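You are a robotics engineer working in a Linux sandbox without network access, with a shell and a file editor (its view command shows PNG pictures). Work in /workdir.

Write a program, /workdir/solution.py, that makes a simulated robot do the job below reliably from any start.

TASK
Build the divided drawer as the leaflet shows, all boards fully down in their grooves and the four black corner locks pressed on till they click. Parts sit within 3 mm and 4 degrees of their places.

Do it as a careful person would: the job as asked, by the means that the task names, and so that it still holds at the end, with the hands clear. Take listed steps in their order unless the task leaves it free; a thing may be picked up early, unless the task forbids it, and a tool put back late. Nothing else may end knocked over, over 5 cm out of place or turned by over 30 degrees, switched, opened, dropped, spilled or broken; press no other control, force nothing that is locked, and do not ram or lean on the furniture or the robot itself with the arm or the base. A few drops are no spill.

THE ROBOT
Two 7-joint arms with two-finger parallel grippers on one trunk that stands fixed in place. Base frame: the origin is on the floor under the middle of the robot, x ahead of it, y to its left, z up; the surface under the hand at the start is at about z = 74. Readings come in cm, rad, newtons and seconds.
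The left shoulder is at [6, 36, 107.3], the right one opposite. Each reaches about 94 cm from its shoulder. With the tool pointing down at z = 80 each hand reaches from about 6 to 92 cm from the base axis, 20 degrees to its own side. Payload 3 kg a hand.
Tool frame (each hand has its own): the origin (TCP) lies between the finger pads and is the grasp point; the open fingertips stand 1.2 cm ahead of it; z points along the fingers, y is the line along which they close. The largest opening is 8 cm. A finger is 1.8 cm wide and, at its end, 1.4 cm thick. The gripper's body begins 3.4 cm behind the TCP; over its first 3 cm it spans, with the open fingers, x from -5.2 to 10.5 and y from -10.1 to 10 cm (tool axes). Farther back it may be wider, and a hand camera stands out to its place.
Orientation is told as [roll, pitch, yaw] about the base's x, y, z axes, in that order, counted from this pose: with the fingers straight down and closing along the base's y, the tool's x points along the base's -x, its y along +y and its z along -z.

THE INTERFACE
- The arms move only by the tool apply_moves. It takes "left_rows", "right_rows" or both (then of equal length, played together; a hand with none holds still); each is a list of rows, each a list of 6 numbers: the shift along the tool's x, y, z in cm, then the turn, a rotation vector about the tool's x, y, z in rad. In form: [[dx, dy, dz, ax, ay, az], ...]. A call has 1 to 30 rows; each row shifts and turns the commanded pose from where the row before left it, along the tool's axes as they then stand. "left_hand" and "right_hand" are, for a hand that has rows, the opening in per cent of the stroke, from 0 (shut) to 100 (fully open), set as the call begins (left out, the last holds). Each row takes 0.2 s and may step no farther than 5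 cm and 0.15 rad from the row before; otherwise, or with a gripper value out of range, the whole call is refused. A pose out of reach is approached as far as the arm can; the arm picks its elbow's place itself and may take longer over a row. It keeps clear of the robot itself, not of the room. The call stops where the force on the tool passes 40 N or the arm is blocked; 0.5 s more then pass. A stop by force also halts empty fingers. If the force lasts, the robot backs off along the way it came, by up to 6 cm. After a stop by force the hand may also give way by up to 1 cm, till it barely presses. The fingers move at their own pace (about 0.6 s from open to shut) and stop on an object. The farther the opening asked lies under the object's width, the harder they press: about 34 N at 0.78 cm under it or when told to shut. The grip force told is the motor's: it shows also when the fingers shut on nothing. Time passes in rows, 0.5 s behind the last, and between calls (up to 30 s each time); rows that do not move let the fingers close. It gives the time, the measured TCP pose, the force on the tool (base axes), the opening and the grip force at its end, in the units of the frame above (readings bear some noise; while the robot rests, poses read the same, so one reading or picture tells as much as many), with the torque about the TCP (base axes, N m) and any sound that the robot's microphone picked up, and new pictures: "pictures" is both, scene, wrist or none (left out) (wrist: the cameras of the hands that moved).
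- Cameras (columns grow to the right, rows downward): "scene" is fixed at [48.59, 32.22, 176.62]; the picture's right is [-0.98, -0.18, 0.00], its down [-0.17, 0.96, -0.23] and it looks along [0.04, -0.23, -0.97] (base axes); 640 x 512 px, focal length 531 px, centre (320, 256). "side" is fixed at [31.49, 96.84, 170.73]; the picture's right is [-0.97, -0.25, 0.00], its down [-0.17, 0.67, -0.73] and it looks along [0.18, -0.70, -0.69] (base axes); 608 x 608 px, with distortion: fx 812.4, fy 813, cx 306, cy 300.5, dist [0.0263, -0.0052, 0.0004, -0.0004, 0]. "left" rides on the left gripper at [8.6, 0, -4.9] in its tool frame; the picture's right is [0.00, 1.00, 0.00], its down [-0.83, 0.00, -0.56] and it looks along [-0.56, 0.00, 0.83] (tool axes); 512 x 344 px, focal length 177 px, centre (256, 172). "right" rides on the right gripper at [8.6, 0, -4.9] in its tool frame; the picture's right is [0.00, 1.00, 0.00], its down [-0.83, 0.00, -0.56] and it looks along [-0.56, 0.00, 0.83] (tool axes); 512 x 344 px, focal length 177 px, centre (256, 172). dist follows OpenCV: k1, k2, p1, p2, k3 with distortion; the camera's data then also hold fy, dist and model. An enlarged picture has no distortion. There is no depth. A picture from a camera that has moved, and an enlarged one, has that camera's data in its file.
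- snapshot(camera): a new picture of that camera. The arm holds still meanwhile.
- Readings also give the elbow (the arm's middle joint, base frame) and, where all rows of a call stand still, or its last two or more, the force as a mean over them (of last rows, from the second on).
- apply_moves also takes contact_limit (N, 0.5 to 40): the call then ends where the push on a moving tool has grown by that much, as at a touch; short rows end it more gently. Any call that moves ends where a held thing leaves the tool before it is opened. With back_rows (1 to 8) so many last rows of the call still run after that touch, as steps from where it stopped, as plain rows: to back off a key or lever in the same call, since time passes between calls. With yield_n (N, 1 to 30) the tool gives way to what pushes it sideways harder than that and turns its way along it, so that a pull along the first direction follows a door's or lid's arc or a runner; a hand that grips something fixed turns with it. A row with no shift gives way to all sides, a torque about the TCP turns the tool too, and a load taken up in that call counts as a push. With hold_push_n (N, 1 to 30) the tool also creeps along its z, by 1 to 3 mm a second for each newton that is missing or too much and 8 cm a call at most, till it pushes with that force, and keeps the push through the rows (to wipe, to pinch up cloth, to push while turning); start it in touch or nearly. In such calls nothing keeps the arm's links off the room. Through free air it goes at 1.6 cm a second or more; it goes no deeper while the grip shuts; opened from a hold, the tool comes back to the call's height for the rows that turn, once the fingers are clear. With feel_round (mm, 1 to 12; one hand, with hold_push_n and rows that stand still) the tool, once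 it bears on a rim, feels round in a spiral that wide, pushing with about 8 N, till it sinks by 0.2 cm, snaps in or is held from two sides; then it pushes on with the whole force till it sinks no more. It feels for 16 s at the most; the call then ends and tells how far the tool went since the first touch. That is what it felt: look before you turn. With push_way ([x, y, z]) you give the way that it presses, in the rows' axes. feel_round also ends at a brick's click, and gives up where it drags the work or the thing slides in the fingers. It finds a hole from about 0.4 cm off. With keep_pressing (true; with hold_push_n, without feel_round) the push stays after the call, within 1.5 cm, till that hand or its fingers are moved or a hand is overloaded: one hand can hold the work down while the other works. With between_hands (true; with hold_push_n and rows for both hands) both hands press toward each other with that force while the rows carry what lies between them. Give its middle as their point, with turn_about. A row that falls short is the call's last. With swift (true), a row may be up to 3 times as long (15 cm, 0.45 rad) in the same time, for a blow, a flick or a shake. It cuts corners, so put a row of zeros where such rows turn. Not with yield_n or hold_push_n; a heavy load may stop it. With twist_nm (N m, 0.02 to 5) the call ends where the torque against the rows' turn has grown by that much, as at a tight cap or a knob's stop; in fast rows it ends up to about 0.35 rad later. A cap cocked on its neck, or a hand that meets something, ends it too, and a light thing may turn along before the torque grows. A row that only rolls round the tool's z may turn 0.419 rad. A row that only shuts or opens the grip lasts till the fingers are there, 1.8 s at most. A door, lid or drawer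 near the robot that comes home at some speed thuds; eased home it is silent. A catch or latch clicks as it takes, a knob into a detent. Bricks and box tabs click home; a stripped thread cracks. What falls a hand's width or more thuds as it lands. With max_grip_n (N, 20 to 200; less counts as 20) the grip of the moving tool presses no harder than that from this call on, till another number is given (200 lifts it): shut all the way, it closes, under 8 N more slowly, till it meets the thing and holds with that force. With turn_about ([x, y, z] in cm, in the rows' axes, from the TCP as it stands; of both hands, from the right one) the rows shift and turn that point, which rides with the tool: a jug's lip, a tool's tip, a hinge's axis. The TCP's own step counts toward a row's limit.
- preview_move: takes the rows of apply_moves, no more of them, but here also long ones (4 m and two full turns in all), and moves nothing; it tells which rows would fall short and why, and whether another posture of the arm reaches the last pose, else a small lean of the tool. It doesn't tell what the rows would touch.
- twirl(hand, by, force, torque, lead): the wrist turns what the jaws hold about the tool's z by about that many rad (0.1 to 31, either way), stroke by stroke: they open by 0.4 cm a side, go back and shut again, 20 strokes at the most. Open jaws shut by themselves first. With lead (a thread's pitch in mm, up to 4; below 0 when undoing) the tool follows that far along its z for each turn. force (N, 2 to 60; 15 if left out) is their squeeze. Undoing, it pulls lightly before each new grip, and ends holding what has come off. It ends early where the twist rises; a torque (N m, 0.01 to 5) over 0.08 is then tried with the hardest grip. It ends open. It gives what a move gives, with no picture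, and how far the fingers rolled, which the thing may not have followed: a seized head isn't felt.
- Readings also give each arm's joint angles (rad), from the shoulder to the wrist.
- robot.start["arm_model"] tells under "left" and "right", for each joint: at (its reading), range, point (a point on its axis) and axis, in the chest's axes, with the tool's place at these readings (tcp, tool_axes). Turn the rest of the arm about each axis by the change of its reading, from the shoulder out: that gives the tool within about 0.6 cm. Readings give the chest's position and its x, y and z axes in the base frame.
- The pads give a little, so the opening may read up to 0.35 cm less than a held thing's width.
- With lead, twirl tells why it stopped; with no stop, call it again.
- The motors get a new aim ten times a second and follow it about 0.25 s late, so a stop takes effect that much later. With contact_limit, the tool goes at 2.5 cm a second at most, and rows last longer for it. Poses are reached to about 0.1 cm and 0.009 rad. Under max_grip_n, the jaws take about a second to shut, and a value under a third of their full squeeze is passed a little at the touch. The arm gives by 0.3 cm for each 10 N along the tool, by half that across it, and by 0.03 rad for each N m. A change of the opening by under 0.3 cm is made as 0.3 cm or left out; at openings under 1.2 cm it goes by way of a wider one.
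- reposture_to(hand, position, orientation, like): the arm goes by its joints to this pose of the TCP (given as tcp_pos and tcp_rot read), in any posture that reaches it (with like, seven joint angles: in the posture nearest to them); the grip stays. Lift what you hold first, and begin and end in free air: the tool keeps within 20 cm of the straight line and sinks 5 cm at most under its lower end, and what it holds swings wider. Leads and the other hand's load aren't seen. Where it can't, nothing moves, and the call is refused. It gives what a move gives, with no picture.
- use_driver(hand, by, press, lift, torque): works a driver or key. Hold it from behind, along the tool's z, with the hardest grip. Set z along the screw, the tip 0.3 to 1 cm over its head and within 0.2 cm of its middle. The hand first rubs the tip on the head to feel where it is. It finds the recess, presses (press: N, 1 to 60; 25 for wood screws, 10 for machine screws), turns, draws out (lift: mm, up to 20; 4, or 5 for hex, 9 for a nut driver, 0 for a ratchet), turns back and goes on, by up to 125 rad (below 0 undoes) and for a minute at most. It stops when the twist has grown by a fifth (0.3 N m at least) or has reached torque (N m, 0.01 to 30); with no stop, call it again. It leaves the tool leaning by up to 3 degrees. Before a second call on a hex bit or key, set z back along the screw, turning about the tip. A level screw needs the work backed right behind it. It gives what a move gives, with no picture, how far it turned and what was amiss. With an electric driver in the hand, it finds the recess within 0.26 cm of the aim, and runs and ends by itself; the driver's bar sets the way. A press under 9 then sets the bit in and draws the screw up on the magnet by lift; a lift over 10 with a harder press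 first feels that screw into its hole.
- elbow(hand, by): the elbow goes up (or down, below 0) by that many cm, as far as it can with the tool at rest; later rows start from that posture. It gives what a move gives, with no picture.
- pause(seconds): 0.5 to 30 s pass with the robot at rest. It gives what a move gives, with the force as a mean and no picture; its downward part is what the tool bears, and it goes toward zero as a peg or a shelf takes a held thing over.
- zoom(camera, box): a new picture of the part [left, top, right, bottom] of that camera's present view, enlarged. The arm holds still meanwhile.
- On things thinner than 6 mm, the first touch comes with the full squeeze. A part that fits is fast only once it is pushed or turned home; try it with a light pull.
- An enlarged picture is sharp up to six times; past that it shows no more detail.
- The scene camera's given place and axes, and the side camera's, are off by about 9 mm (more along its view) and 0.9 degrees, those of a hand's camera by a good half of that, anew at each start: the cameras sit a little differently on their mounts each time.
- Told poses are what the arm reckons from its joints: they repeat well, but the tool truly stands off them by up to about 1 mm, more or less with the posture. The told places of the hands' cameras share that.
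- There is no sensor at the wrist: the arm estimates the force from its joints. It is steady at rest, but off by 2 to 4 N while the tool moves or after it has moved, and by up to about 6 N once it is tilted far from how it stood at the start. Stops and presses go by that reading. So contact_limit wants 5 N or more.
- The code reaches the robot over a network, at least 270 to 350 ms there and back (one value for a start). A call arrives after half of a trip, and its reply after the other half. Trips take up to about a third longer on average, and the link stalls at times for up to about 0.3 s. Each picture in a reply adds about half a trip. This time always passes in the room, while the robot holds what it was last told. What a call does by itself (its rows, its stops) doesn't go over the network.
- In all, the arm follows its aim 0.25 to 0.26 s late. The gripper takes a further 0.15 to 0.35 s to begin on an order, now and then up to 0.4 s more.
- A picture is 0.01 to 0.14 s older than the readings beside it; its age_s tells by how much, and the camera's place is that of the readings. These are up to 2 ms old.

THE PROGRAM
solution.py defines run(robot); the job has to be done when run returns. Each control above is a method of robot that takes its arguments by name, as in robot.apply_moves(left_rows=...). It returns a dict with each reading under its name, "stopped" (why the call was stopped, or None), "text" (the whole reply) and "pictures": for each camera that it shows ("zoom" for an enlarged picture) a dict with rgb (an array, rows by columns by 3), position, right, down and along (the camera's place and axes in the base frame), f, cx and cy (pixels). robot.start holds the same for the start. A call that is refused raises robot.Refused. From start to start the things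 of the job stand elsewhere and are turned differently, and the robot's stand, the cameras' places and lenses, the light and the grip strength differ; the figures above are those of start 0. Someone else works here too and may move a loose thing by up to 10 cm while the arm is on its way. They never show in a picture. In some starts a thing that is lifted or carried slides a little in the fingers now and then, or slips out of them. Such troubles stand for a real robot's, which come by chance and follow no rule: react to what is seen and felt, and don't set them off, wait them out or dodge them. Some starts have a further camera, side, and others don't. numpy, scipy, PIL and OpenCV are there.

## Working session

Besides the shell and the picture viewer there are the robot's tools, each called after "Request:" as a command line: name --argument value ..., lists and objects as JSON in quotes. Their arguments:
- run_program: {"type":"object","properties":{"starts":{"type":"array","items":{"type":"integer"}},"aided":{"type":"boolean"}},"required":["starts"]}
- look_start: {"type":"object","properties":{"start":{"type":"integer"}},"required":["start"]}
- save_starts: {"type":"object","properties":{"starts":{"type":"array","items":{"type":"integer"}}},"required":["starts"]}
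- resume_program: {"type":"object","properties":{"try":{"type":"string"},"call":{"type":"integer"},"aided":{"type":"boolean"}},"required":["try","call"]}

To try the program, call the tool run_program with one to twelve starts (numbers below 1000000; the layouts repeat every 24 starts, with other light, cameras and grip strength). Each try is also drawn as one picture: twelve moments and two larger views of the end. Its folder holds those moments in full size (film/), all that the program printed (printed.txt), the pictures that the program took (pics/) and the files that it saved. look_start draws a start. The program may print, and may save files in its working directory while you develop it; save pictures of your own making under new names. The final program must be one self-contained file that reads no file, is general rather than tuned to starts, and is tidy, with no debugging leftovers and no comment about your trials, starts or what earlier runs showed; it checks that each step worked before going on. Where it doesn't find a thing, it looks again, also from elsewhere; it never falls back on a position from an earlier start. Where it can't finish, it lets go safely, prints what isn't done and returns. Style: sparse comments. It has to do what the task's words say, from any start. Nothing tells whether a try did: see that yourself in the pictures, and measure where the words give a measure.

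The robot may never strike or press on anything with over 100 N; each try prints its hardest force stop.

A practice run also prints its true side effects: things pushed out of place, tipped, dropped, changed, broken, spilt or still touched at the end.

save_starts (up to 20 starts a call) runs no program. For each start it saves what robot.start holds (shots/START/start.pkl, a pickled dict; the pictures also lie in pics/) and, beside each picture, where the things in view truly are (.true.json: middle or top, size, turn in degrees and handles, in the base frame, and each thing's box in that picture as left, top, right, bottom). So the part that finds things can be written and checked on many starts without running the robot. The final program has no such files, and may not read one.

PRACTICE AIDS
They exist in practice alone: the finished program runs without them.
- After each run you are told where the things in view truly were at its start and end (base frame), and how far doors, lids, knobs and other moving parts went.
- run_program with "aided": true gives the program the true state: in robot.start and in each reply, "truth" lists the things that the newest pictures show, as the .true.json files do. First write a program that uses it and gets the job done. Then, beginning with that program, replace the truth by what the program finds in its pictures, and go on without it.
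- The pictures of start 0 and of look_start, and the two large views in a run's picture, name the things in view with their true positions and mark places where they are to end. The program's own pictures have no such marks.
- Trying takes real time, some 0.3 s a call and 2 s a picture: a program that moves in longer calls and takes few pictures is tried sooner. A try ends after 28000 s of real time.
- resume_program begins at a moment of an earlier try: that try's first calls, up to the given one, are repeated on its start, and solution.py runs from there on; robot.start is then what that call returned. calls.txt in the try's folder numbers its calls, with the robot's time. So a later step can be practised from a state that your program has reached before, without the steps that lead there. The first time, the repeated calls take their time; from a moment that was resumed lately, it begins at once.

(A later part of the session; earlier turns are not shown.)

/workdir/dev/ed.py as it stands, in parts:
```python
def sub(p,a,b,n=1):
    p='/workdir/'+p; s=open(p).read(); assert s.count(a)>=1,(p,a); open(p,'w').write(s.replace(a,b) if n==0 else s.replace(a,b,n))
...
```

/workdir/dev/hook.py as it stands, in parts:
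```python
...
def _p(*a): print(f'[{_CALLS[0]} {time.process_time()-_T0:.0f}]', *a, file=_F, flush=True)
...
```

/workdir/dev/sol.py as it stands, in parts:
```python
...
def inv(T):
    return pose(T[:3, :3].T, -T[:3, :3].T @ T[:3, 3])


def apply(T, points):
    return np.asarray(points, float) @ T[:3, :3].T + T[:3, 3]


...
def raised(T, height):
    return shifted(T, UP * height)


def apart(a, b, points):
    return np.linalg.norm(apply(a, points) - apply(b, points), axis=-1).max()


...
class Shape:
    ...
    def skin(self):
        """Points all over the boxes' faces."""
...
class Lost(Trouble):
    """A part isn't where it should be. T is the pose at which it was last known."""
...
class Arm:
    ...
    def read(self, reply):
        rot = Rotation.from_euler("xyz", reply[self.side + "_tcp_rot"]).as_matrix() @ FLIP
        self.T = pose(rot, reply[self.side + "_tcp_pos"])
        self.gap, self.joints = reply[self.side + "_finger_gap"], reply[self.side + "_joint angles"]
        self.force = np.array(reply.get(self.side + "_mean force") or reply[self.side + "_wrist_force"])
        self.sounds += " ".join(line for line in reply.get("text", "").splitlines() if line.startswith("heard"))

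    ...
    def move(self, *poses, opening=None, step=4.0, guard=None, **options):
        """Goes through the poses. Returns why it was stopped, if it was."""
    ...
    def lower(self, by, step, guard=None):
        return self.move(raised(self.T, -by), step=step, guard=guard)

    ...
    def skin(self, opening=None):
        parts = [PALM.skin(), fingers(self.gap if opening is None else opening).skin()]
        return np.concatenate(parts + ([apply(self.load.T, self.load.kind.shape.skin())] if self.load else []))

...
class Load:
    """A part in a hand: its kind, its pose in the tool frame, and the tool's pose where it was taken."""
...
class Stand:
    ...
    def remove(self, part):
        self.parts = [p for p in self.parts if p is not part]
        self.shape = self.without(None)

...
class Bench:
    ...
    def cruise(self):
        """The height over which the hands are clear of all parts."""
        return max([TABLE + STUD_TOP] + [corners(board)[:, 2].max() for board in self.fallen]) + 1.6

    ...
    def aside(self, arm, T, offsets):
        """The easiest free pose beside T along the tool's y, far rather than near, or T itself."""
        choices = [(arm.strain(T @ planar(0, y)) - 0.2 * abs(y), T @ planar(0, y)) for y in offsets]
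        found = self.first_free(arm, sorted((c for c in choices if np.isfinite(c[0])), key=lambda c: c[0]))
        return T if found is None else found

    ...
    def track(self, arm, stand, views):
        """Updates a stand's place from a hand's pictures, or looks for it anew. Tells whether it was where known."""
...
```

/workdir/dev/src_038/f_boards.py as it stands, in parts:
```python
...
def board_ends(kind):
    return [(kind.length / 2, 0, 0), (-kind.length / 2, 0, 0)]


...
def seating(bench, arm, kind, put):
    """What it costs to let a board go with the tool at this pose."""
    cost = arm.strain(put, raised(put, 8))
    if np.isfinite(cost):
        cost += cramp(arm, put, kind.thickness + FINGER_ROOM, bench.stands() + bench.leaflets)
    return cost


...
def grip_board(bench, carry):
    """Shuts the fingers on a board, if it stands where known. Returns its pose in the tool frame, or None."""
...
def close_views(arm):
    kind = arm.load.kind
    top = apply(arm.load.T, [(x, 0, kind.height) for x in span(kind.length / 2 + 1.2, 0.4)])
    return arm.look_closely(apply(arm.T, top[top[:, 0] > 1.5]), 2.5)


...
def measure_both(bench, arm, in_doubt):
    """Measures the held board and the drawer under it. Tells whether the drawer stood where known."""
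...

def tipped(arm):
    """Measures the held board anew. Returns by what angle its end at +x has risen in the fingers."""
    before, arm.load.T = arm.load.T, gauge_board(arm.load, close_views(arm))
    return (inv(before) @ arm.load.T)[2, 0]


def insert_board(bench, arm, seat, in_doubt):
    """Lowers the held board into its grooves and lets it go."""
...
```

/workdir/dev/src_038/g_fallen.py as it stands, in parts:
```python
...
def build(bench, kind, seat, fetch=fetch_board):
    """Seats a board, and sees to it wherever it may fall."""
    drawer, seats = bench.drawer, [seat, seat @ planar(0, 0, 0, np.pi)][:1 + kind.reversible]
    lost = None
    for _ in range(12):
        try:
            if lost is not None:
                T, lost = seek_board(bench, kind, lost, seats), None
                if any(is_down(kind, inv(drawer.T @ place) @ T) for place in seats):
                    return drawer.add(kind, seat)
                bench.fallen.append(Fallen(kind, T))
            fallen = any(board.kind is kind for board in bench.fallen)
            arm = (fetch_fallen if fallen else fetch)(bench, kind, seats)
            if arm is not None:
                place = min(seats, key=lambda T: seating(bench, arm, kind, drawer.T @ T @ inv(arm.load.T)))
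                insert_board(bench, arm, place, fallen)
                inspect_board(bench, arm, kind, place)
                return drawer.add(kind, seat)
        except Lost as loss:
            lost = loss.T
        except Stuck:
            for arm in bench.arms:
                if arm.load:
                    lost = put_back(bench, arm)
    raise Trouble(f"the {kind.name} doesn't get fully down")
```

Request:
resume_program --try "runs/039_start228" --call 121

```text
start 228: the program ran to its end; ended at 320 s after 3 calls; force stops 0; side effects: wj cross2 is still touched; picture: runs/041_start228/film.png
truly, at the start (base frame, cm): drawer front middle [73.2, 35.9, 77.6], turned 178.0 degrees; drawer back middle [73.0, 30.2, 77.2], turned 178.0 degrees; long divider middle [72.9, 26.5, 76.8], turned -2.0 degrees; long divider middle [72.8, 23.1, 76.8], turned -2.0 degrees; long divider middle [69.3, -18.5, 76.8], turned 6.0 degrees; short divider middle [69.7, -22.0, 76.8], turned 6.0 degrees; short divider middle [70.1, -25.5, 76.8], turned 6.0 degrees; short divider middle [70.5, -29.0, 76.8], turned 6.0 degrees; corner lock middle [56.7, -4.2, 74.6], turned -129.0 degrees; corner lock middle [54.2, -24.6, 74.6], turned -76.0 degrees; corner lock middle [55.1, -10.5, 74.6], turned -130.0 degrees; corner lock middle [87.6, -28.9, 74.6], turned 125.0 degrees; wide board holder middle [73.0, 29.0, 74.9], turned -92.0 degrees; narrow board holder middle [69.9, -23.8, 74.9], turned -84.0 degrees; drawer base middle [73.3, 3.6, 77.4], turned -90.0 degrees
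truly, at the end (base frame, cm): drawer front middle [61.0, 15.6, 77.1], turned -98.0 degrees; drawer back middle [85.6, 11.8, 77.5], turned -98.0 degrees; long divider middle [74.0, 13.6, 77.1], turned -99.0 degrees; long divider middle [68.4, 14.4, 77.1], turned -99.0 degrees; long divider middle [74.7, 3.7, 82.5], turned -90.0 degrees; short divider middle [69.7, -22.0, 76.8], turned 6.0 degrees; short divider middle [70.1, -25.5, 76.8], turned 6.0 degrees; short divider middle [70.5, -29.0, 76.8], turned 6.0 degrees; corner lock middle [54.9, -4.2, 74.6], turned -127.0 degrees; corner lock middle [54.2, -24.6, 74.6], turned -76.0 degrees; corner lock middle [54.9, -10.5, 74.6], turned -127.0 degrees; corner lock middle [87.6, -28.9, 74.6], turned 125.0 degrees; drawer base middle [74.7, 13.5, 77.4], turned -98.0 degrees; narrow board holder middle [69.9, -23.8, 74.9], turned -84.0 degrees; drawer leaflet middle [103.0, -2.2, 87.3], turned -107.0 degrees; wide board holder middle [76.9, 35.9, 74.9], turned -99.0 degrees
{'stopped': None, 'right_tcp_pos': [74.8, -0.96, 85.52], 'right_tcp_rot': [-0.005, 0.05, 1.58], 'right_wrist_force': [-1.5, -3.4, 14.8], 'right_torque': [-0.14, 0.18, -0.28], 'right_finger_gap': 0.49}
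[]
```

```bash
cd /workdir && cp dev/final_038.py solution.py && ls runs/040_start228 runs/041_start228 && python3 - <<'EOF'
import cv2, numpy as np
rows = []
for d in ('040', '041'):
    ims = [cv2.imread(f'runs/{d}_start228/probe_{c}.png') for c in ('scene', 'side', 'right')]
    rows.append(np.hstack([cv2.resize(i, (int(i.shape[1] * 440 / i.shape[0]), 440)) for i in ims]))
cv2.imwrite('pics/a.png', np.vstack(rows))
EOF
sed -n 1,204p src/f_boards.py; sed -n 136,170p src/d_arm.py; sed -n 290,312p src/f_boards.py
```

```text
runs/040_start228:
calls.txt
film
film.png
pics
printed.txt
probe_right.png
probe_scene.png
probe_side.png
solution.py

runs/041_start228:
calls.txt
film
film.png
pics
printed.txt
probe_right.png
probe_scene.png
probe_side.png
solution.py
# ---------------------------------------------------------------- boards

FINGER_ROOM = 1.3
HOVER = STUD_TOP + 0.5


def board_ends(kind):
    return [(kind.length / 2, 0, 0), (-kind.length / 2, 0, 0)]


def board_hold(end, offset, height, tilt):
    """The tool in a board's frame. The offset counts from the board's middle toward the camera."""
    return planar(0, 0, 0, end) @ tool_pose((-offset, 0, height), 0, tilt)


def board_holds(kind):
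    """The holds with which a board can be seated, as (cost, pose)."""
    tilts, depths = {0.33: 0, 0.45: 0.25, 0.2: 0.4, 0.05: 2.5, -0.2: 5}, {1.5: 0, 1.05: 0.4, 0.6: 1.0}
    return [(1.2 * rank + tilts[tilt] + depths[depth], board_hold(end, offset, kind.height - depth, tilt))
            for end in (0, np.pi) for rank, offset in enumerate(kind.holds) for tilt in tilts for depth in depths]


def cramp(arm, T, opening, bodies):
    """A cost for little room round the fingers and the hand."""
    beside = clearance(apply(T, fingers(opening).skin()), bodies)
    above = arm.room(T, PALM.skin(), bodies) if beside > -0.3 else 0
    return 8 * max(0, 0.2 - beside) + 8 * max(0, 0.45 - above) if above > 0.1 else np.inf


def seating(bench, arm, kind, put):
    """What it costs to let a board go with the tool at this pose."""
    cost = arm.strain(put, raised(put, 8))
    if np.isfinite(cost):
        cost += cramp(arm, put, kind.thickness + FINGER_ROOM, bench.stands() + bench.leaflets)
    return cost


class Carry:
    """A way to bring a board from a stand to a pose."""

    def __init__(self, arm, stand, board, hold, goal, cost):
        self.arm, self.stand, self.board, self.hold, self.opening = arm, stand, board, hold, None
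        self.pick, self.put = stand.T @ board[1] @ hold, goal @ hold
        self.cost = (cost + arm.strain(self.pick, raised(self.pick, 8)) + arm.strain(self.put, raised(self.put, 8))
                     + 0.5 * arm.parked + (not arm.lens.quality) + 0.01 * apart(self.pick, self.put, (0, 0, 0))
                     + 0.1 * abs(arm.yaw(self.pick) - arm.yaw(self.put)))

    def weigh_room(self, bench):
        """Adds to the cost where the hand has little room, and chooses the fingers' opening."""
        kind = self.board[0]
        rest = bench.things(self.stand) + [Body(self.stand.without(self.board), self.stand.T)]
        cost, self.opening = min((cramp(self.arm, self.pick, opening, rest) + extra, opening)
                                 for opening, extra in ((kind.thickness + FINGER_ROOM, 0), (kind.thickness + 0.7, 0.3)))
        self.cost += cost + cramp(self.arm, self.put, kind.thickness + FINGER_ROOM, rest)
        skin = np.r_[PALM.skin(), apply(inv(self.hold), kind.shape.skin())]
        if np.isfinite(self.cost) and bench.route(self.arm, self.pick, self.put, skin)[0] < 0.1:
            self.cost = np.inf


def cheapest(bench, plans, limit=np.inf):
    """The plan that costs least, and less than the limit, once the room for it has been weighed, or None."""
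    best = None
    for plan in sorted(plans, key=lambda p: p.cost):
        if plan.cost >= limit:
            break
        plan.weigh_room(bench)
        if plan.cost < limit:
            best, limit = plan, plan.cost
    return best


def easiest_carry(bench, sources, goals):
    """The best way for one of the (stand, board) pairs to one of the goals, or None."""
    return cheapest(bench, (Carry(arm, stand, board, hold, goal, cost) for arm in bench.arms for stand, board in sources
                            for goal in goals for cost, hold in board_holds(board[0])))


def grip_board(bench, carry):
    """Shuts the fingers on a board, if it stands where known. Returns its pose in the tool frame, or None."""
    arm, stand, (kind, slot) = carry.arm, carry.stand, carry.board
    bench.ready(arm)
    bench.travel(arm, raised(stand.T @ slot @ carry.hold, 7), carry.opening)
    views = [arm.look()]
    if not bench.track(arm, stand, views):
        return None
    body = Body(kind.shape, stand.level() @ slot, [0.3, 0.1, 0.05, 0.001, 0.001, 0.005])
    if fit(views, [body], [Body(stand.without(carry.board), stand.T)]) < 0.4 * arm.lens.quality:
        return None
    pick = body.T @ carry.hold
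    arm.move(raised(pick, 3.0), step=2.0)
    arm.align(raised(pick, 3.0), np.eye(4), 16, (0.15, 0.1))
    if not arm.lower(arm.T[2, 3] - pick[2, 3], 0.5, guard=9):
        arm.move(opening=0)
        if abs(arm.gap - kind.thickness + 0.05) < 0.25:
            held = apply(inv(arm.T), body.T[:3, 3])
            return pose(inv(carry.hold)[:3, :3], held * (1, 0, 1))
        arm.release(carry.opening)
    arm.lower(-6, 2.0)
    return None


def slide_drawer(bench, pull):
    """Slides the drawer by its front till it stands that far forward of its first place."""
    drawer, front = bench.drawer, bench.drawer.parts[0]
    for _ in range(5):
        shift = planar(-pull - apply(inv(drawer.home), drawer.T[:3, 3])[0], 0)
        if abs(shift[0, 3]) < 1:
            return
        carry = easiest_carry(bench, [(drawer, front)], [drawer.T @ shift @ front[1]])
        if carry is None:
            break
        if grip_board(bench, carry) is not None:
            arm, before = carry.arm, carry.arm.T
            arm.move(shifted(before, drawer.level()[:3, :3] @ shift[:3, 3]), step=0.4, guard=25)
            arm.release(FRONT.thickness + FINGER_ROOM)
            drawer.T = shifted(drawer.T, (arm.T - before)[:3, 3] * (1, 1, 0))
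            arm.lower(-7, 1.5)
            bench.track(arm, drawer, [arm.look()])
            return
    raise Trouble("the drawer can't be slid along")


def with_room(bench, plan, easy):
    """Plans a step; if it costs more than easy, tries whether it goes better with the drawer slid a little."""
    drawer, best = bench.drawer, plan()
    if best is not None and best.cost < easy or not drawer.parts:
        return best
    here, least, chosen = drawer.T, np.inf if best is None else best.cost - 2, None
    for pull in (0.0, 2.0, 3.0, 4.0, -2.0, -3.3, -4.2):
        shift = -pull - apply(inv(drawer.home), here[:3, 3])[0]
        drawer.T = here @ planar(shift, 0)
        if abs(shift) > 1 and clearance(apply(drawer.T, drawer.shape.skin()), bench.things(drawer)) > 0.1:
            after = plan()
            if after is not None and after.cost + 0.2 * abs(pull) < least:
                least, chosen = after.cost + 0.2 * abs(pull), pull
    drawer.T = here
    if chosen is None:
        return best
    slide_drawer(bench, chosen)
    return plan()


def board_guesses(views, shape, known):
    """Fits a held board in several ways, about its point of grip. Yields (merit, pose)."""
    way = abs(np.diff(shape.edges, axis=1)[:, 0])
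    sides, ends = (Shape(shape.edges[keep], shape.boxes)
                   for keep in (way[:, 0] > 1, (way[:, 0] < 1) & (way[:, 1] > 0.1)))

    def merit(T):
        on_sides, on_ends = (np.concatenate([m.support(within) for m in mark(views, [Body(part, T)])] + [np.zeros(0)])
                             for part, within in ((sides, 0.4), (ends, 0.8)))
        return on_sides.sum() / (len(on_sides) + 10) + 0.5 * (on_ends - 0.4).sum() / (len(on_ends) + 4)

    steady = Body(shape, known, [0.15, 0.1, 0.05, 0.003, 0.004, 0.005])
    fit(views, [steady], reach=(0.2, 0.15, 0.1, 0.06, 0.05, 0.04))
    yield merit(steady.T) + 0.08, steady.T
    for pitch, drop in ((0, 0), (0.15, 0), (-0.15, 0), (0, 0.8)):
        line = Body(sides, known @ twist([0, 0, -drop, 0, pitch, 0]), [0.001, 0.1, 0.3, 0.003, 0.2, 0.005])
        fit(views, [line], reach=(0.25, 0.2, 0.12, 0.08, 0.05, 0.04))
        for guess in [line.T] + search(views, ends, [line.T], (span(2.5, 0.05), [0], [0]), 0.08, 2):
            body = Body(shape, guess, [0.3, 0.1, 0.1, 0.003, 0.05, 0.005])
            fit(views, [body], reach=(0.1, 0.06, 0.05, 0.04))
            yield merit(body.T) - 0.03 * np.linalg.norm(body.T[:3, 3] - known[:3, 3]), body.T


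def gauge_board(load, views):
    """Measures how a board sits in the fingers. Returns its pose in the tool frame."""
    views, shapes = [from_tool(view) for view in views], [load.kind.shape]
    eye = apply(inv(load.T), views[0].T[:3, 3])[1]
    if abs(eye) > load.kind.thickness / 2:  # a face shows, so its foot may make the outline
        edges = shapes[0].edges.copy()
        edges[(abs(edges[:, 1, 0] - edges[:, 0, 0]) > 1) & (edges[:, 0, 1] * eye > 0), :, 2] = 0.15
        shapes.append(Shape(edges, shapes[0].boxes))
    grip = planar(*apply(inv(load.T), (0, 0, 0.3)))
    found = [guess for shape in shapes for guess in board_guesses(views, shape.at(inv(grip)), load.T @ grip)]
    return max(found, key=lambda f: f[0])[1] @ inv(grip)


def close_views(arm):
    kind = arm.load.kind
    top = apply(arm.load.T, [(x, 0, kind.height) for x in span(kind.length / 2 + 1.2, 0.4)])
    return arm.look_closely(apply(arm.T, top[top[:, 0] > 1.5]), 2.5)


def way_in(kind, low):
    """A board's poses from over the rim to well inside its grooves, against its seat (z from the table)."""
    if kind is FRONT:  # the dovetails guide it from outside only
        return [planar(0, 0.13, HOVER), planar(0, 0.13, RIM - 1.1)], planar(0, 0.04)
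    corner = planar(low * kind.length / 2, 0)
    slanted = corner @ twist([0, 0, 0, 0, low * 0.05, 0]) @ inv(corner)
    # The low end enters first and goes to the back of its groove, which leaves all the play to the other end.
    way = [planar(-0.15 * low, 0, z) @ slanted for z in (HOVER, RIM - 0.7, RIM - 0.7)]
    way += [planar(0.12 * low, 0, RIM - 0.7) @ slanted] * 2
    return way + [planar(0.12 * low, 0, RIM - 0.8), planar(0, 0, RIM - 1.2)], np.eye(4)


def measure_both(bench, arm, in_doubt):
    """Measures the held board and the drawer under it. Tells whether the drawer stood where known."""
    load, views = arm.load, close_views(arm)
    held = gauge_board(load, views)
    if in_doubt or apart(held, load.T, board_ends(load.kind)) > 0.3:
        above = raised(arm.T, 5)
        for side in (-1, 1):
            arm.move(above, bench.aside(arm, above, (6 * side, 3 * side)), step=2.0)
            self.lower(-0.2, 0.2)

    def align(self, goal, held, length, tolerance):
        """Brings a thing that rides with the tool to its place in spite of sticky joints, within (along, across)."""
        ends = [(length / 2, 0, 0), (-length / 2, 0, 0)]
        for attempt in range(10):
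            miss = abs(apply(inv(goal @ held) @ self.T @ held, ends) - ends).max(0)
            error = (miss / (*tolerance, 0.25)).max()
            if error < 1 + max(0, attempt - 3) / 6:
                break
            self.move(self.between(self.T, goal, 1.0 if miss.max() > 0.3 else 0.7), step=1.5)
        return error

    def sees(self, T, points):
        """The share of the points that the camera would show, clear of the fingers, with the tool at T."""
        local = apply(inv(T), points)
        return (self.eye.shows(local, 8) & (self.eye.project(local)[0][:, 1] < 0.72 * self.eye.height)).mean()

    def skin(self, opening=None):
        parts = [PALM.skin(), fingers(self.gap if opening is None else opening).skin()]
        return np.concatenate(parts + ([apply(self.load.T, self.load.kind.shape.skin())] if self.load else []))

    def bodies(self, T):
        """The hand and its wrist, as obstacles to the other hand."""
        return [Body(PALM + fingers(self.gap), T), Body(Shape(boxes=[[WRIST.min(0), WRIST.max(0)]]), self.wrist(T))]

    def look(self):
        own = Body(fingers(self.gap, 0.12) + Shape(boxes=[[(-3.0, -10, -9), (3.0, 10, -3.6)]]), self.T)
        held = [Body(self.load.kind.shape, self.T @ self.load.T)] if self.load else []
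        return snapshot(self.robot, self.side, self.lens, [own] + held)

    def look_closely(self, points, most):
        view = self.look()
        points = points[view.shows(points, -20)]
        return [view, zoom(self.robot, view, points, most)] if len(points) else [view]


def fetch_board(bench, kind, seats):
    sources = [(holder, board) for holder in bench.holders for board in holder.parts if board[0] is kind]
    carry = with_room(bench, lambda: easiest_carry(bench, sources, [bench.drawer.T @ T for T in seats]), 6)
    if carry is None:
        raise Trouble(f"no hand can bring the {kind.name} to its place")
    return take_board(bench, carry)


def put_back(bench, arm):
    """Brings what a hand holds to where it was taken, and lets it go on touching. Returns its pose."""
    load = arm.load
    bench.travel(arm, raised(load.origin, 3))
    arm.lower(20, 0.4, guard=7)
    arm.release(min(arm.gap + FINGER_ROOM, Arm.STROKE))
    T = arm.T @ load.T
    arm.lower(-7, 1.5)
    return T
```

View /workdir/pics/a.png

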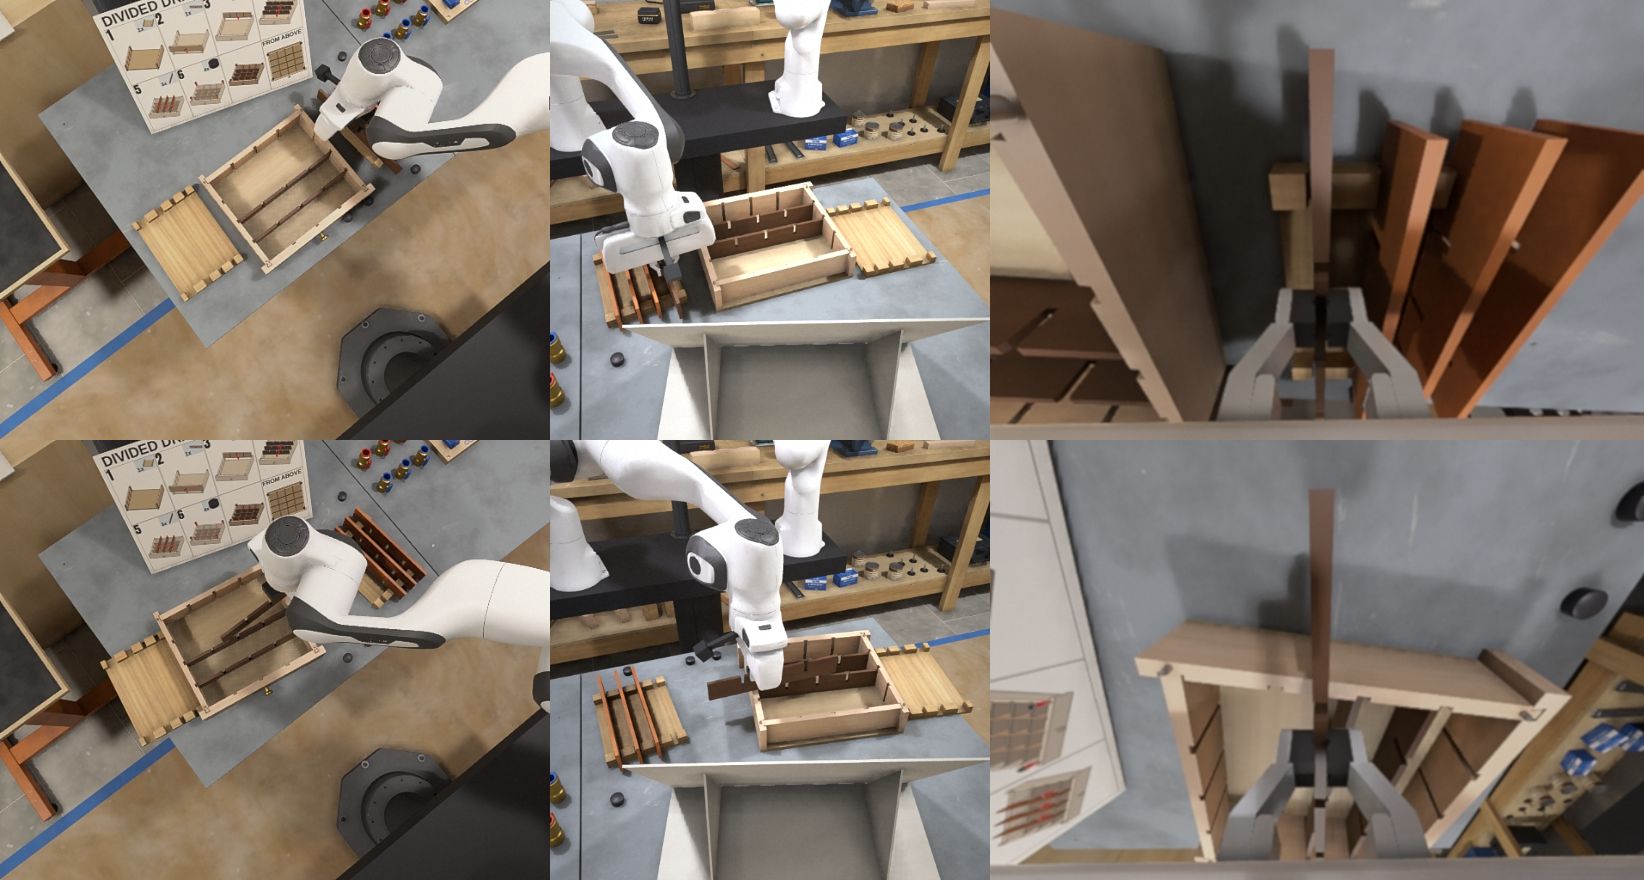

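```bash
cd /workdir && grep -n "gauge_board\|measure_both\|close_views\|Load(" src/*.py; sed -n 350,470p src/g_fallen.py; grep -n "^RIM\|STUD_TOP\|SHELF" src/b_shapes.py | head -4; sed -n 1,40p dev/hook.py | cut -c1-200
```

```text
src/f_boards.py:166:def gauge_board(load, views):
src/f_boards.py:179:def close_views(arm):
src/f_boards.py:197:def measure_both(bench, arm, in_doubt):
src/f_boards.py:199:    load, views = arm.load, close_views(arm)
src/f_boards.py:200:    held = gauge_board(load, views)
src/f_boards.py:205:            views += close_views(arm)
src/f_boards.py:206:        held = gauge_board(load, views)
src/f_boards.py:213:    before, arm.load.T = arm.load.T, gauge_board(arm.load, close_views(arm))
src/f_boards.py:227:        if not measure_both(bench, arm, in_doubt):
src/f_boards.py:287:    arm.load = Load(kind, held, arm.T)
src/g_fallen.py:372:            arm.load = Load(kind, inv(pose(rescue.hold[:3, :3], hold[:3, 3])), arm.T)
src/g_fallen.py:441:            later.load, later.gap = Load(kind, inv(plan.hold), None), plan.width
src/g_fallen.py:479:    taker.load = Load(load.kind, inv(plan.hold), taker.T)
src/h_locks.py:286:            arm.load = Load(LOCK, shifted(held, (0, -held[1, 3], 0)), arm.T)

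def take_fallen(bench, rescue):
    arm, board, kind = rescue.arm, rescue.board, rescue.board.kind
    for hand in sorted(bench.arms, key=lambda a: a is arm):
        if not hand.lens.quality:
            bench.ready(hand)
    bench.travel(arm, board.T @ rescue.enter @ planar(0, 0, -6), rescue.opening)
    bench.fallen.remove(board)
    seen = Body(kind.whole, board.T, [0.2, 0.1, 0.1, 0.02, 0.005, 0.005])
    if fit([arm.look()], [seen], bench.things()) < 0.35 * arm.lens.quality:
        raise Lost(kind, board.T)
    grasp = seen.T @ rescue.enter
    arm.move(grasp @ planar(0, 0, -2.5), step=1.5)
    arm.align(grasp @ planar(0, 0, -2.5), np.eye(4), 8, (0.15, 0.15))
    if arm.move(grasp @ planar(0, 0, 0.2), step=0.4, guard=7):
        arm.move(arm.T @ planar(0, 0, -0.08))
    if apart(arm.T, grasp, (0, 0, 0)) < 0.6:
        hold = inv(seen.T) @ arm.T
        if rescue.leave is not rescue.enter:
            arm.move(arm.T @ inv(rescue.enter) @ rescue.leave, step=0.5, guard=12)
        arm.move(opening=0)
        if -0.45 < arm.gap - rescue.width < 0.6:
            arm.load = Load(kind, inv(pose(rescue.hold[:3, :3], hold[:3, 3])), arm.T)
            arm.move(shifted(arm.T, 3 * rescue.way_out), step=0.6, guard=25)
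            return
        arm.release(rescue.opening)
    arm.shunned.append(grasp)
    arm.move(arm.T @ planar(0, 0, -4), step=1.5)
    raise Lost(kind, board.T)


class Handover:
    """A board's pose in the air, and the hold by which the other hand takes it there."""

    def __init__(self, cost, giver, taker, T, side, hold):
        self.giver, self.taker, self.T, self.hold = giver, taker, T, hold
        self.give, self.take = T @ inv(giver.load.T), T @ hold
        self.width = giver.load.kind.height if side % 2 else giver.load.kind.thickness
        self.opening, self.cost = min(self.width + 3, Arm.STROKE), np.inf
        spread = giver.sign * (self.give - self.take)[1] @ (0, 0, -Arm.WRIST_BACK, 1)
        if self.take[2, 2] < -0.6 and spread > 8:
            self.cost = cost + taker.strain(self.take, self.take @ planar(0, 0, -8)) + 0.1 * max(0, 30 - spread)

    def weigh_room(self, bench):
        tall = self.giver.bodies(self.give) + bench.leaflets
        room = self.taker.room(self.take, self.taker.skin(self.opening), tall)
        room = min(room, self.giver.room(self.give, self.giver.skin(), bench.leaflets))
        self.cost += 2 * max(0, 3.5 - room) if room > 1.5 else np.inf


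def beside_hand(giver, holds):
    """Those of the holds that the giver's hand leaves free."""
    kind, given = giver.load.kind, inv(giver.load.T)
    skin = np.r_[PALM.skin(), fingers(kind.thickness + 3).skin()]
    return (hold for hold in holds if hold.side != 2 and abs(hold.T[0, 3] - given[0, 3]) > 7
            and clearance(apply(hold.T, skin), [Body(PALM, given)]) > 1.5)


def handover_places(bench, giver):
    """Poses in the air at which the giver can offer its board, as (cost, pose)."""
    kind, given, places = giver.load.kind, inv(giver.load.T), []
    for x, y, yaw, roll in itertools.product((0, -9), span(42, 14), np.arange(12) * np.pi / 6,
                                             np.arange(8) * np.pi / 4):
        middle = apply(bench.drawer.level(), (x, y, bench.cruise() - TABLE + 6.5 - kind.height / 2))
        T = planar(*middle, yaw) @ rolled(roll, kind.height / 2)
        if (T @ given)[2, 2] < -0.6:
            places.append((giver.strain(T @ given, T @ given @ planar(0, 0, -8)) + 0.05 * abs(y) + 0.15 * abs(x), T))
    return [place for place in places if np.isfinite(place[0])]


def easiest_handover(bench, giver, taker, holds, places=None):
    holds = list(itertools.islice(beside_hand(giver, sorted(holds, key=lambda h: h.cost)), 40))
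    if holds and places is None:
        places = handover_places(bench, giver)
    return cheapest(bench, (Handover(first + second, giver, taker, T, side, hold)
                            for second, side, hold in holds for first, T in places))


def next_handover(bench, giver, taker, seats):
    """A handover to a hold for seating, or to one from which there is such a handover, or else to one far out."""
    kind, places, spare = giver.load.kind, handover_places(bench, giver), None
    plan = easiest_handover(bench, giver, taker, seating_holds(bench, taker, kind, seats), places)
    if plan is not None:
        return plan
    back = seating_holds(bench, giver, kind, seats)
    holds = sorted(any_holds(kind),
                   key=lambda h: h.cost + 3 * (h.side % 2) - 0.7 * abs(apply(h.T, (0, 0, -Arm.WRIST_BACK))[0]))
    for hold in itertools.islice(beside_hand(giver, holds), 150):
        plan = easiest_handover(bench, giver, taker, [hold], places)
        if plan is not None:
            later = copy.copy(taker)
            later.load, later.gap = Load(kind, inv(plan.hold), None), plan.width
            if not back or easiest_handover(bench, later, giver, back):
                return plan
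            spare = spare or plan
    return spare


def hand_over(bench, plan):
    """Passes the board to the other hand, if it sits in the fingers as known."""
    giver, taker, load = plan.giver, plan.taker, plan.giver.load
    bench.travel(giver, plan.give)
    bench.wake(taker)
    ready = plan.take @ planar(0, 0, -6)
    way = bench.route(taker, taker.T, ready @ planar(0, 0, -4), taker.skin(plan.opening))[1]
    if not taker.reaches(*way, plan.take) or taker.move(*way, ready, opening=plan.opening):
        taker.shunned.append(plan.take)
        return
    views, found = [taker.look()], []
    frames = [giver.T @ twist([0, 0, 0, 0, angle, 0]) @ load.T for angle in span(0.6, 0.02)]
    for guess in [giver.T @ load.T] + search(views, load.kind.whole, frames, ([0], [0], [0]), 0.3, 2):
        body = Body(load.kind.whole, guess, [0.3, 0.2, 0.2, 0.06, 0.03, 0.03])
        score = fit(views, [body], giver.bodies(giver.T))
        found.append((score - 0.02 * apart(guess, plan.T, board_ends(load.kind)), body.T))
    score, T = max(found, key=lambda f: f[0])
    if score > 0.4 * taker.lens.quality:
        load.T = inv(giver.T) @ T
    take = giver.T @ load.T @ plan.hold
    if apart(take, plan.take, (0, 0, 0)) > 2:
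        return
    stopped = taker.move(take @ planar(0, 0, -3), take, step=0.6, guard=8)
74:FLOOR, RIM, STUD_TOP = 0.8, 6.2, 6.9
95:    return shape + Shape(boxes=[[(x - 0.2, y - 0.2, RIM), (x + 0.2, y + 0.2, STUD_TOP)] for x, y in STUDS])
140:SHELF = 0.5
146:    shape = block(-half_x, half_x, -half_y, half_y, 0, SHELF)


# ======================= dev hooks
import pickle, time, traceback, functools
from PIL import Image
np.set_printoptions(precision=3, suppress=True, linewidth=200)
_LOG = []; _N = [0]; _B = [None]; _T0 = time.process_time(); _CALLS = [0]
_F = open('trace.txt', 'w')
def _p(*a): print(f'[{_CALLS[0]} {time.process_time()-_T0:.0f}]', *a, file=_F, flush=True)
def _xy(T): return f'({T[0,3]:.2f},{T[1,3]:.2f},{T[2,3]:.2f},{np.degrees(heading(T)):.2f})'
def _draw(view, bodies, k=1):
    im = np.ascontiguousarray(cv2.resize(view.rgb, None, fx=k, fy=k, interpolation=cv2.INTER_CUBIC))
    for m in mark([view], bodies):
        uv = m.place()[0]; s = m.support(max(0.8, view.f / 600))
        for p, w in zip(uv, s):
            cv2.circle(im, (int(round((p[0] + .5) * k * 16 - 8)), int(round((p[1] + .5) * k * 16 - 8))), 16, (0, 255, 0) if w > .4 else (255, 0, 0), -1, cv2.LINE_AA, 4)
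    return im
def _save(tag, views, bodies):
    ims = [_draw(v, bodies) for v in views]; h = max(i.shape[0] for i in ims)
    Image.fromarray(np.hstack([np.pad(i, ((0, h - i.shape[0]), (0, 0), (0, 0))) for i in ims])).save(f'd{_N[0]:03d}_{tag}.jpg', quality=88)
    _p('pic', _N[0], tag); _N[0] += 1
def _wrap(owner, name, after=None, before=None):
    f = owner[name] if isinstance(owner, dict) else getattr(owner, name)
    def g(*a, **k):
        pre = before(*a, **k) if before else None
        r = f(*a, **k)
        if after:
            try: after(r, pre, *a, **k)
            except Exception: traceback.print_exc()
        return r
    if isinstance(owner, dict): owner[name] = g
    else: setattr(owner, name, g)
_G = globals(); _LAST = [None]
class _Rob:
    def __init__(s, r): s.r = r; s.start = r.start; s.Refused = r.Refused
    def __getattr__(s, n):
        def f(**k):
            _CALLS[0] += 1
            try: r = _LAST[0] = getattr(s.r, n)(**k)
            except s.Refused as e: _p('  ! REFUSED', n, e, [a.joints for a in _B[0].arms]); raise
```

```bash
cd /workdir && python3 - <<'EOF'
exec(open('dev/ed.py').read())
old = open('src/f_boards.py').read()
a = old.index('def measure_both('); b = old.index('def tipped(')
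new = '''def measure_hold(bench, arm, in_doubt):
    """Measures how the board sits in the fingers; in doubt, against other backgrounds too. Returns the pictures."""
    load, views = arm.load, close_views(arm)
    held = gauge_board(load, views)
    if in_doubt or apart(held, load.T, board_ends(load.kind)) > 0.3:
        above = raised(arm.T, 5)
        for side in (-1, 1):
            arm.move(above, bench.aside(arm, above, (6 * side, 3 * side)), step=2.0)
            views += close_views(arm)
        held = gauge_board(load, views)
    load.T = held
    return views


def lift_board(bench, arm):
    """Raises the held board over all parts and checks its hold before it is carried. Tells whether it has slid."""
    load = arm.load
    arm.lower(min(0, apply(arm.T, arm.skin())[:, 2].min() - bench.cruise()), 3.0)
    slid = apart(gauge_board(load, close_views(arm)), load.T, board_ends(load.kind)) > 0.6
    if slid:
        measure_hold(bench, arm, True)
    return slid


'''
open('src/f_boards.py', 'w').write(old[:a] + new + old[b:])
sub('src/f_boards.py', "        if not measure_both(bench, arm, in_doubt):\n", "        if not bench.track(arm, drawer, measure_hold(bench, arm, in_doubt)):\n")
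sub('src/g_fallen.py', """            if arm is not None:
                place = min(seats, key=lambda T: seating(bench, arm, kind, drawer.T @ T @ inv(arm.load.T)))
                insert_board(bench, arm, place, fallen)
""", """            if arm is not None:
                slid = lift_board(bench, arm)
                place = min(seats, key=lambda T: seating(bench, arm, kind, drawer.T @ T @ inv(arm.load.T)))
                insert_board(bench, arm, place, fallen or slid)
""")
EOF
cat > dev/sink.py <<'EOF'

# ======================= boards are made to sink back into their slots between the fingers
import random
_RND = random.Random(); _SUNK = {}; _GD = []
def take_board(bench, carry):
    arm, stand, (kind, slot), known = carry.arm, carry.stand, carry.board, carry.stand.T
    held = grip_board(bench, carry)
    if held is None and apart(stand.T, known, board_ends(kind)) > 1: return None
    stand.remove(carry.board)
    if held is None: raise Lost(kind, stand.T @ slot)
    arm.load = Load(kind, held, arm.T); T0 = arm.T
    if not _SUNK: _RND.seed(str(bench.robot.start['left_tcp_pos']) + SALT)
    depth = kind.height - carry.hold[2, 3]
    by = _RND.uniform(0.6, depth + 0.6) if _RND.random() < SHARE else 0
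    true = held
    if by:
        load, arm.load = arm.load, None
        arm.move(opening=kind.thickness + 0.7); arm.lower(-by, 0.8); arm.move(opening=0); arm.load = load
        true = inv(arm.T) @ T0 @ held
    _SUNK[arm.load] = true; _p('SINK', kind.name, round(by, 2), 'depth', round(depth, 2), 'gap', arm.gap)
    arm.lower(by - 2.5 if by < 2.3 else -0.2, 0.8)
    return arm
_gb = gauge_board
def gauge_board(load, views):
    r = _gb(load, views)
    if load in _SUNK:
        _p('   GAUGE', len(views), 'prior off', round(apart(load.T, _SUNK[load], board_ends(load.kind)), 2), 'result off', round(apart(r, _SUNK[load], board_ends(load.kind)), 2))
        _GD.append(dict(kind=load.kind.name, prior=load.T, true=_SUNK[load], result=r, call=_CALLS[0], views=[(v.rgb, v.f, v.cx, v.cy, v.T, v.blockers[0].shape.boxes, v.blockers[0].T) for v in views]))
        pickle.dump(_GD, open('gauges.pkl', 'wb'))
    return r
def fit_locks(bench): pass
SALT, SHARE = 'a', 0.7
EOF
grep -n "measure_both" dev/*.py | grep -v "^dev/\(sol\|final\|fallback\)" | cut -c1-160; dev/build.sh hook.py sink.py
```

```text
2562 solution.py
```

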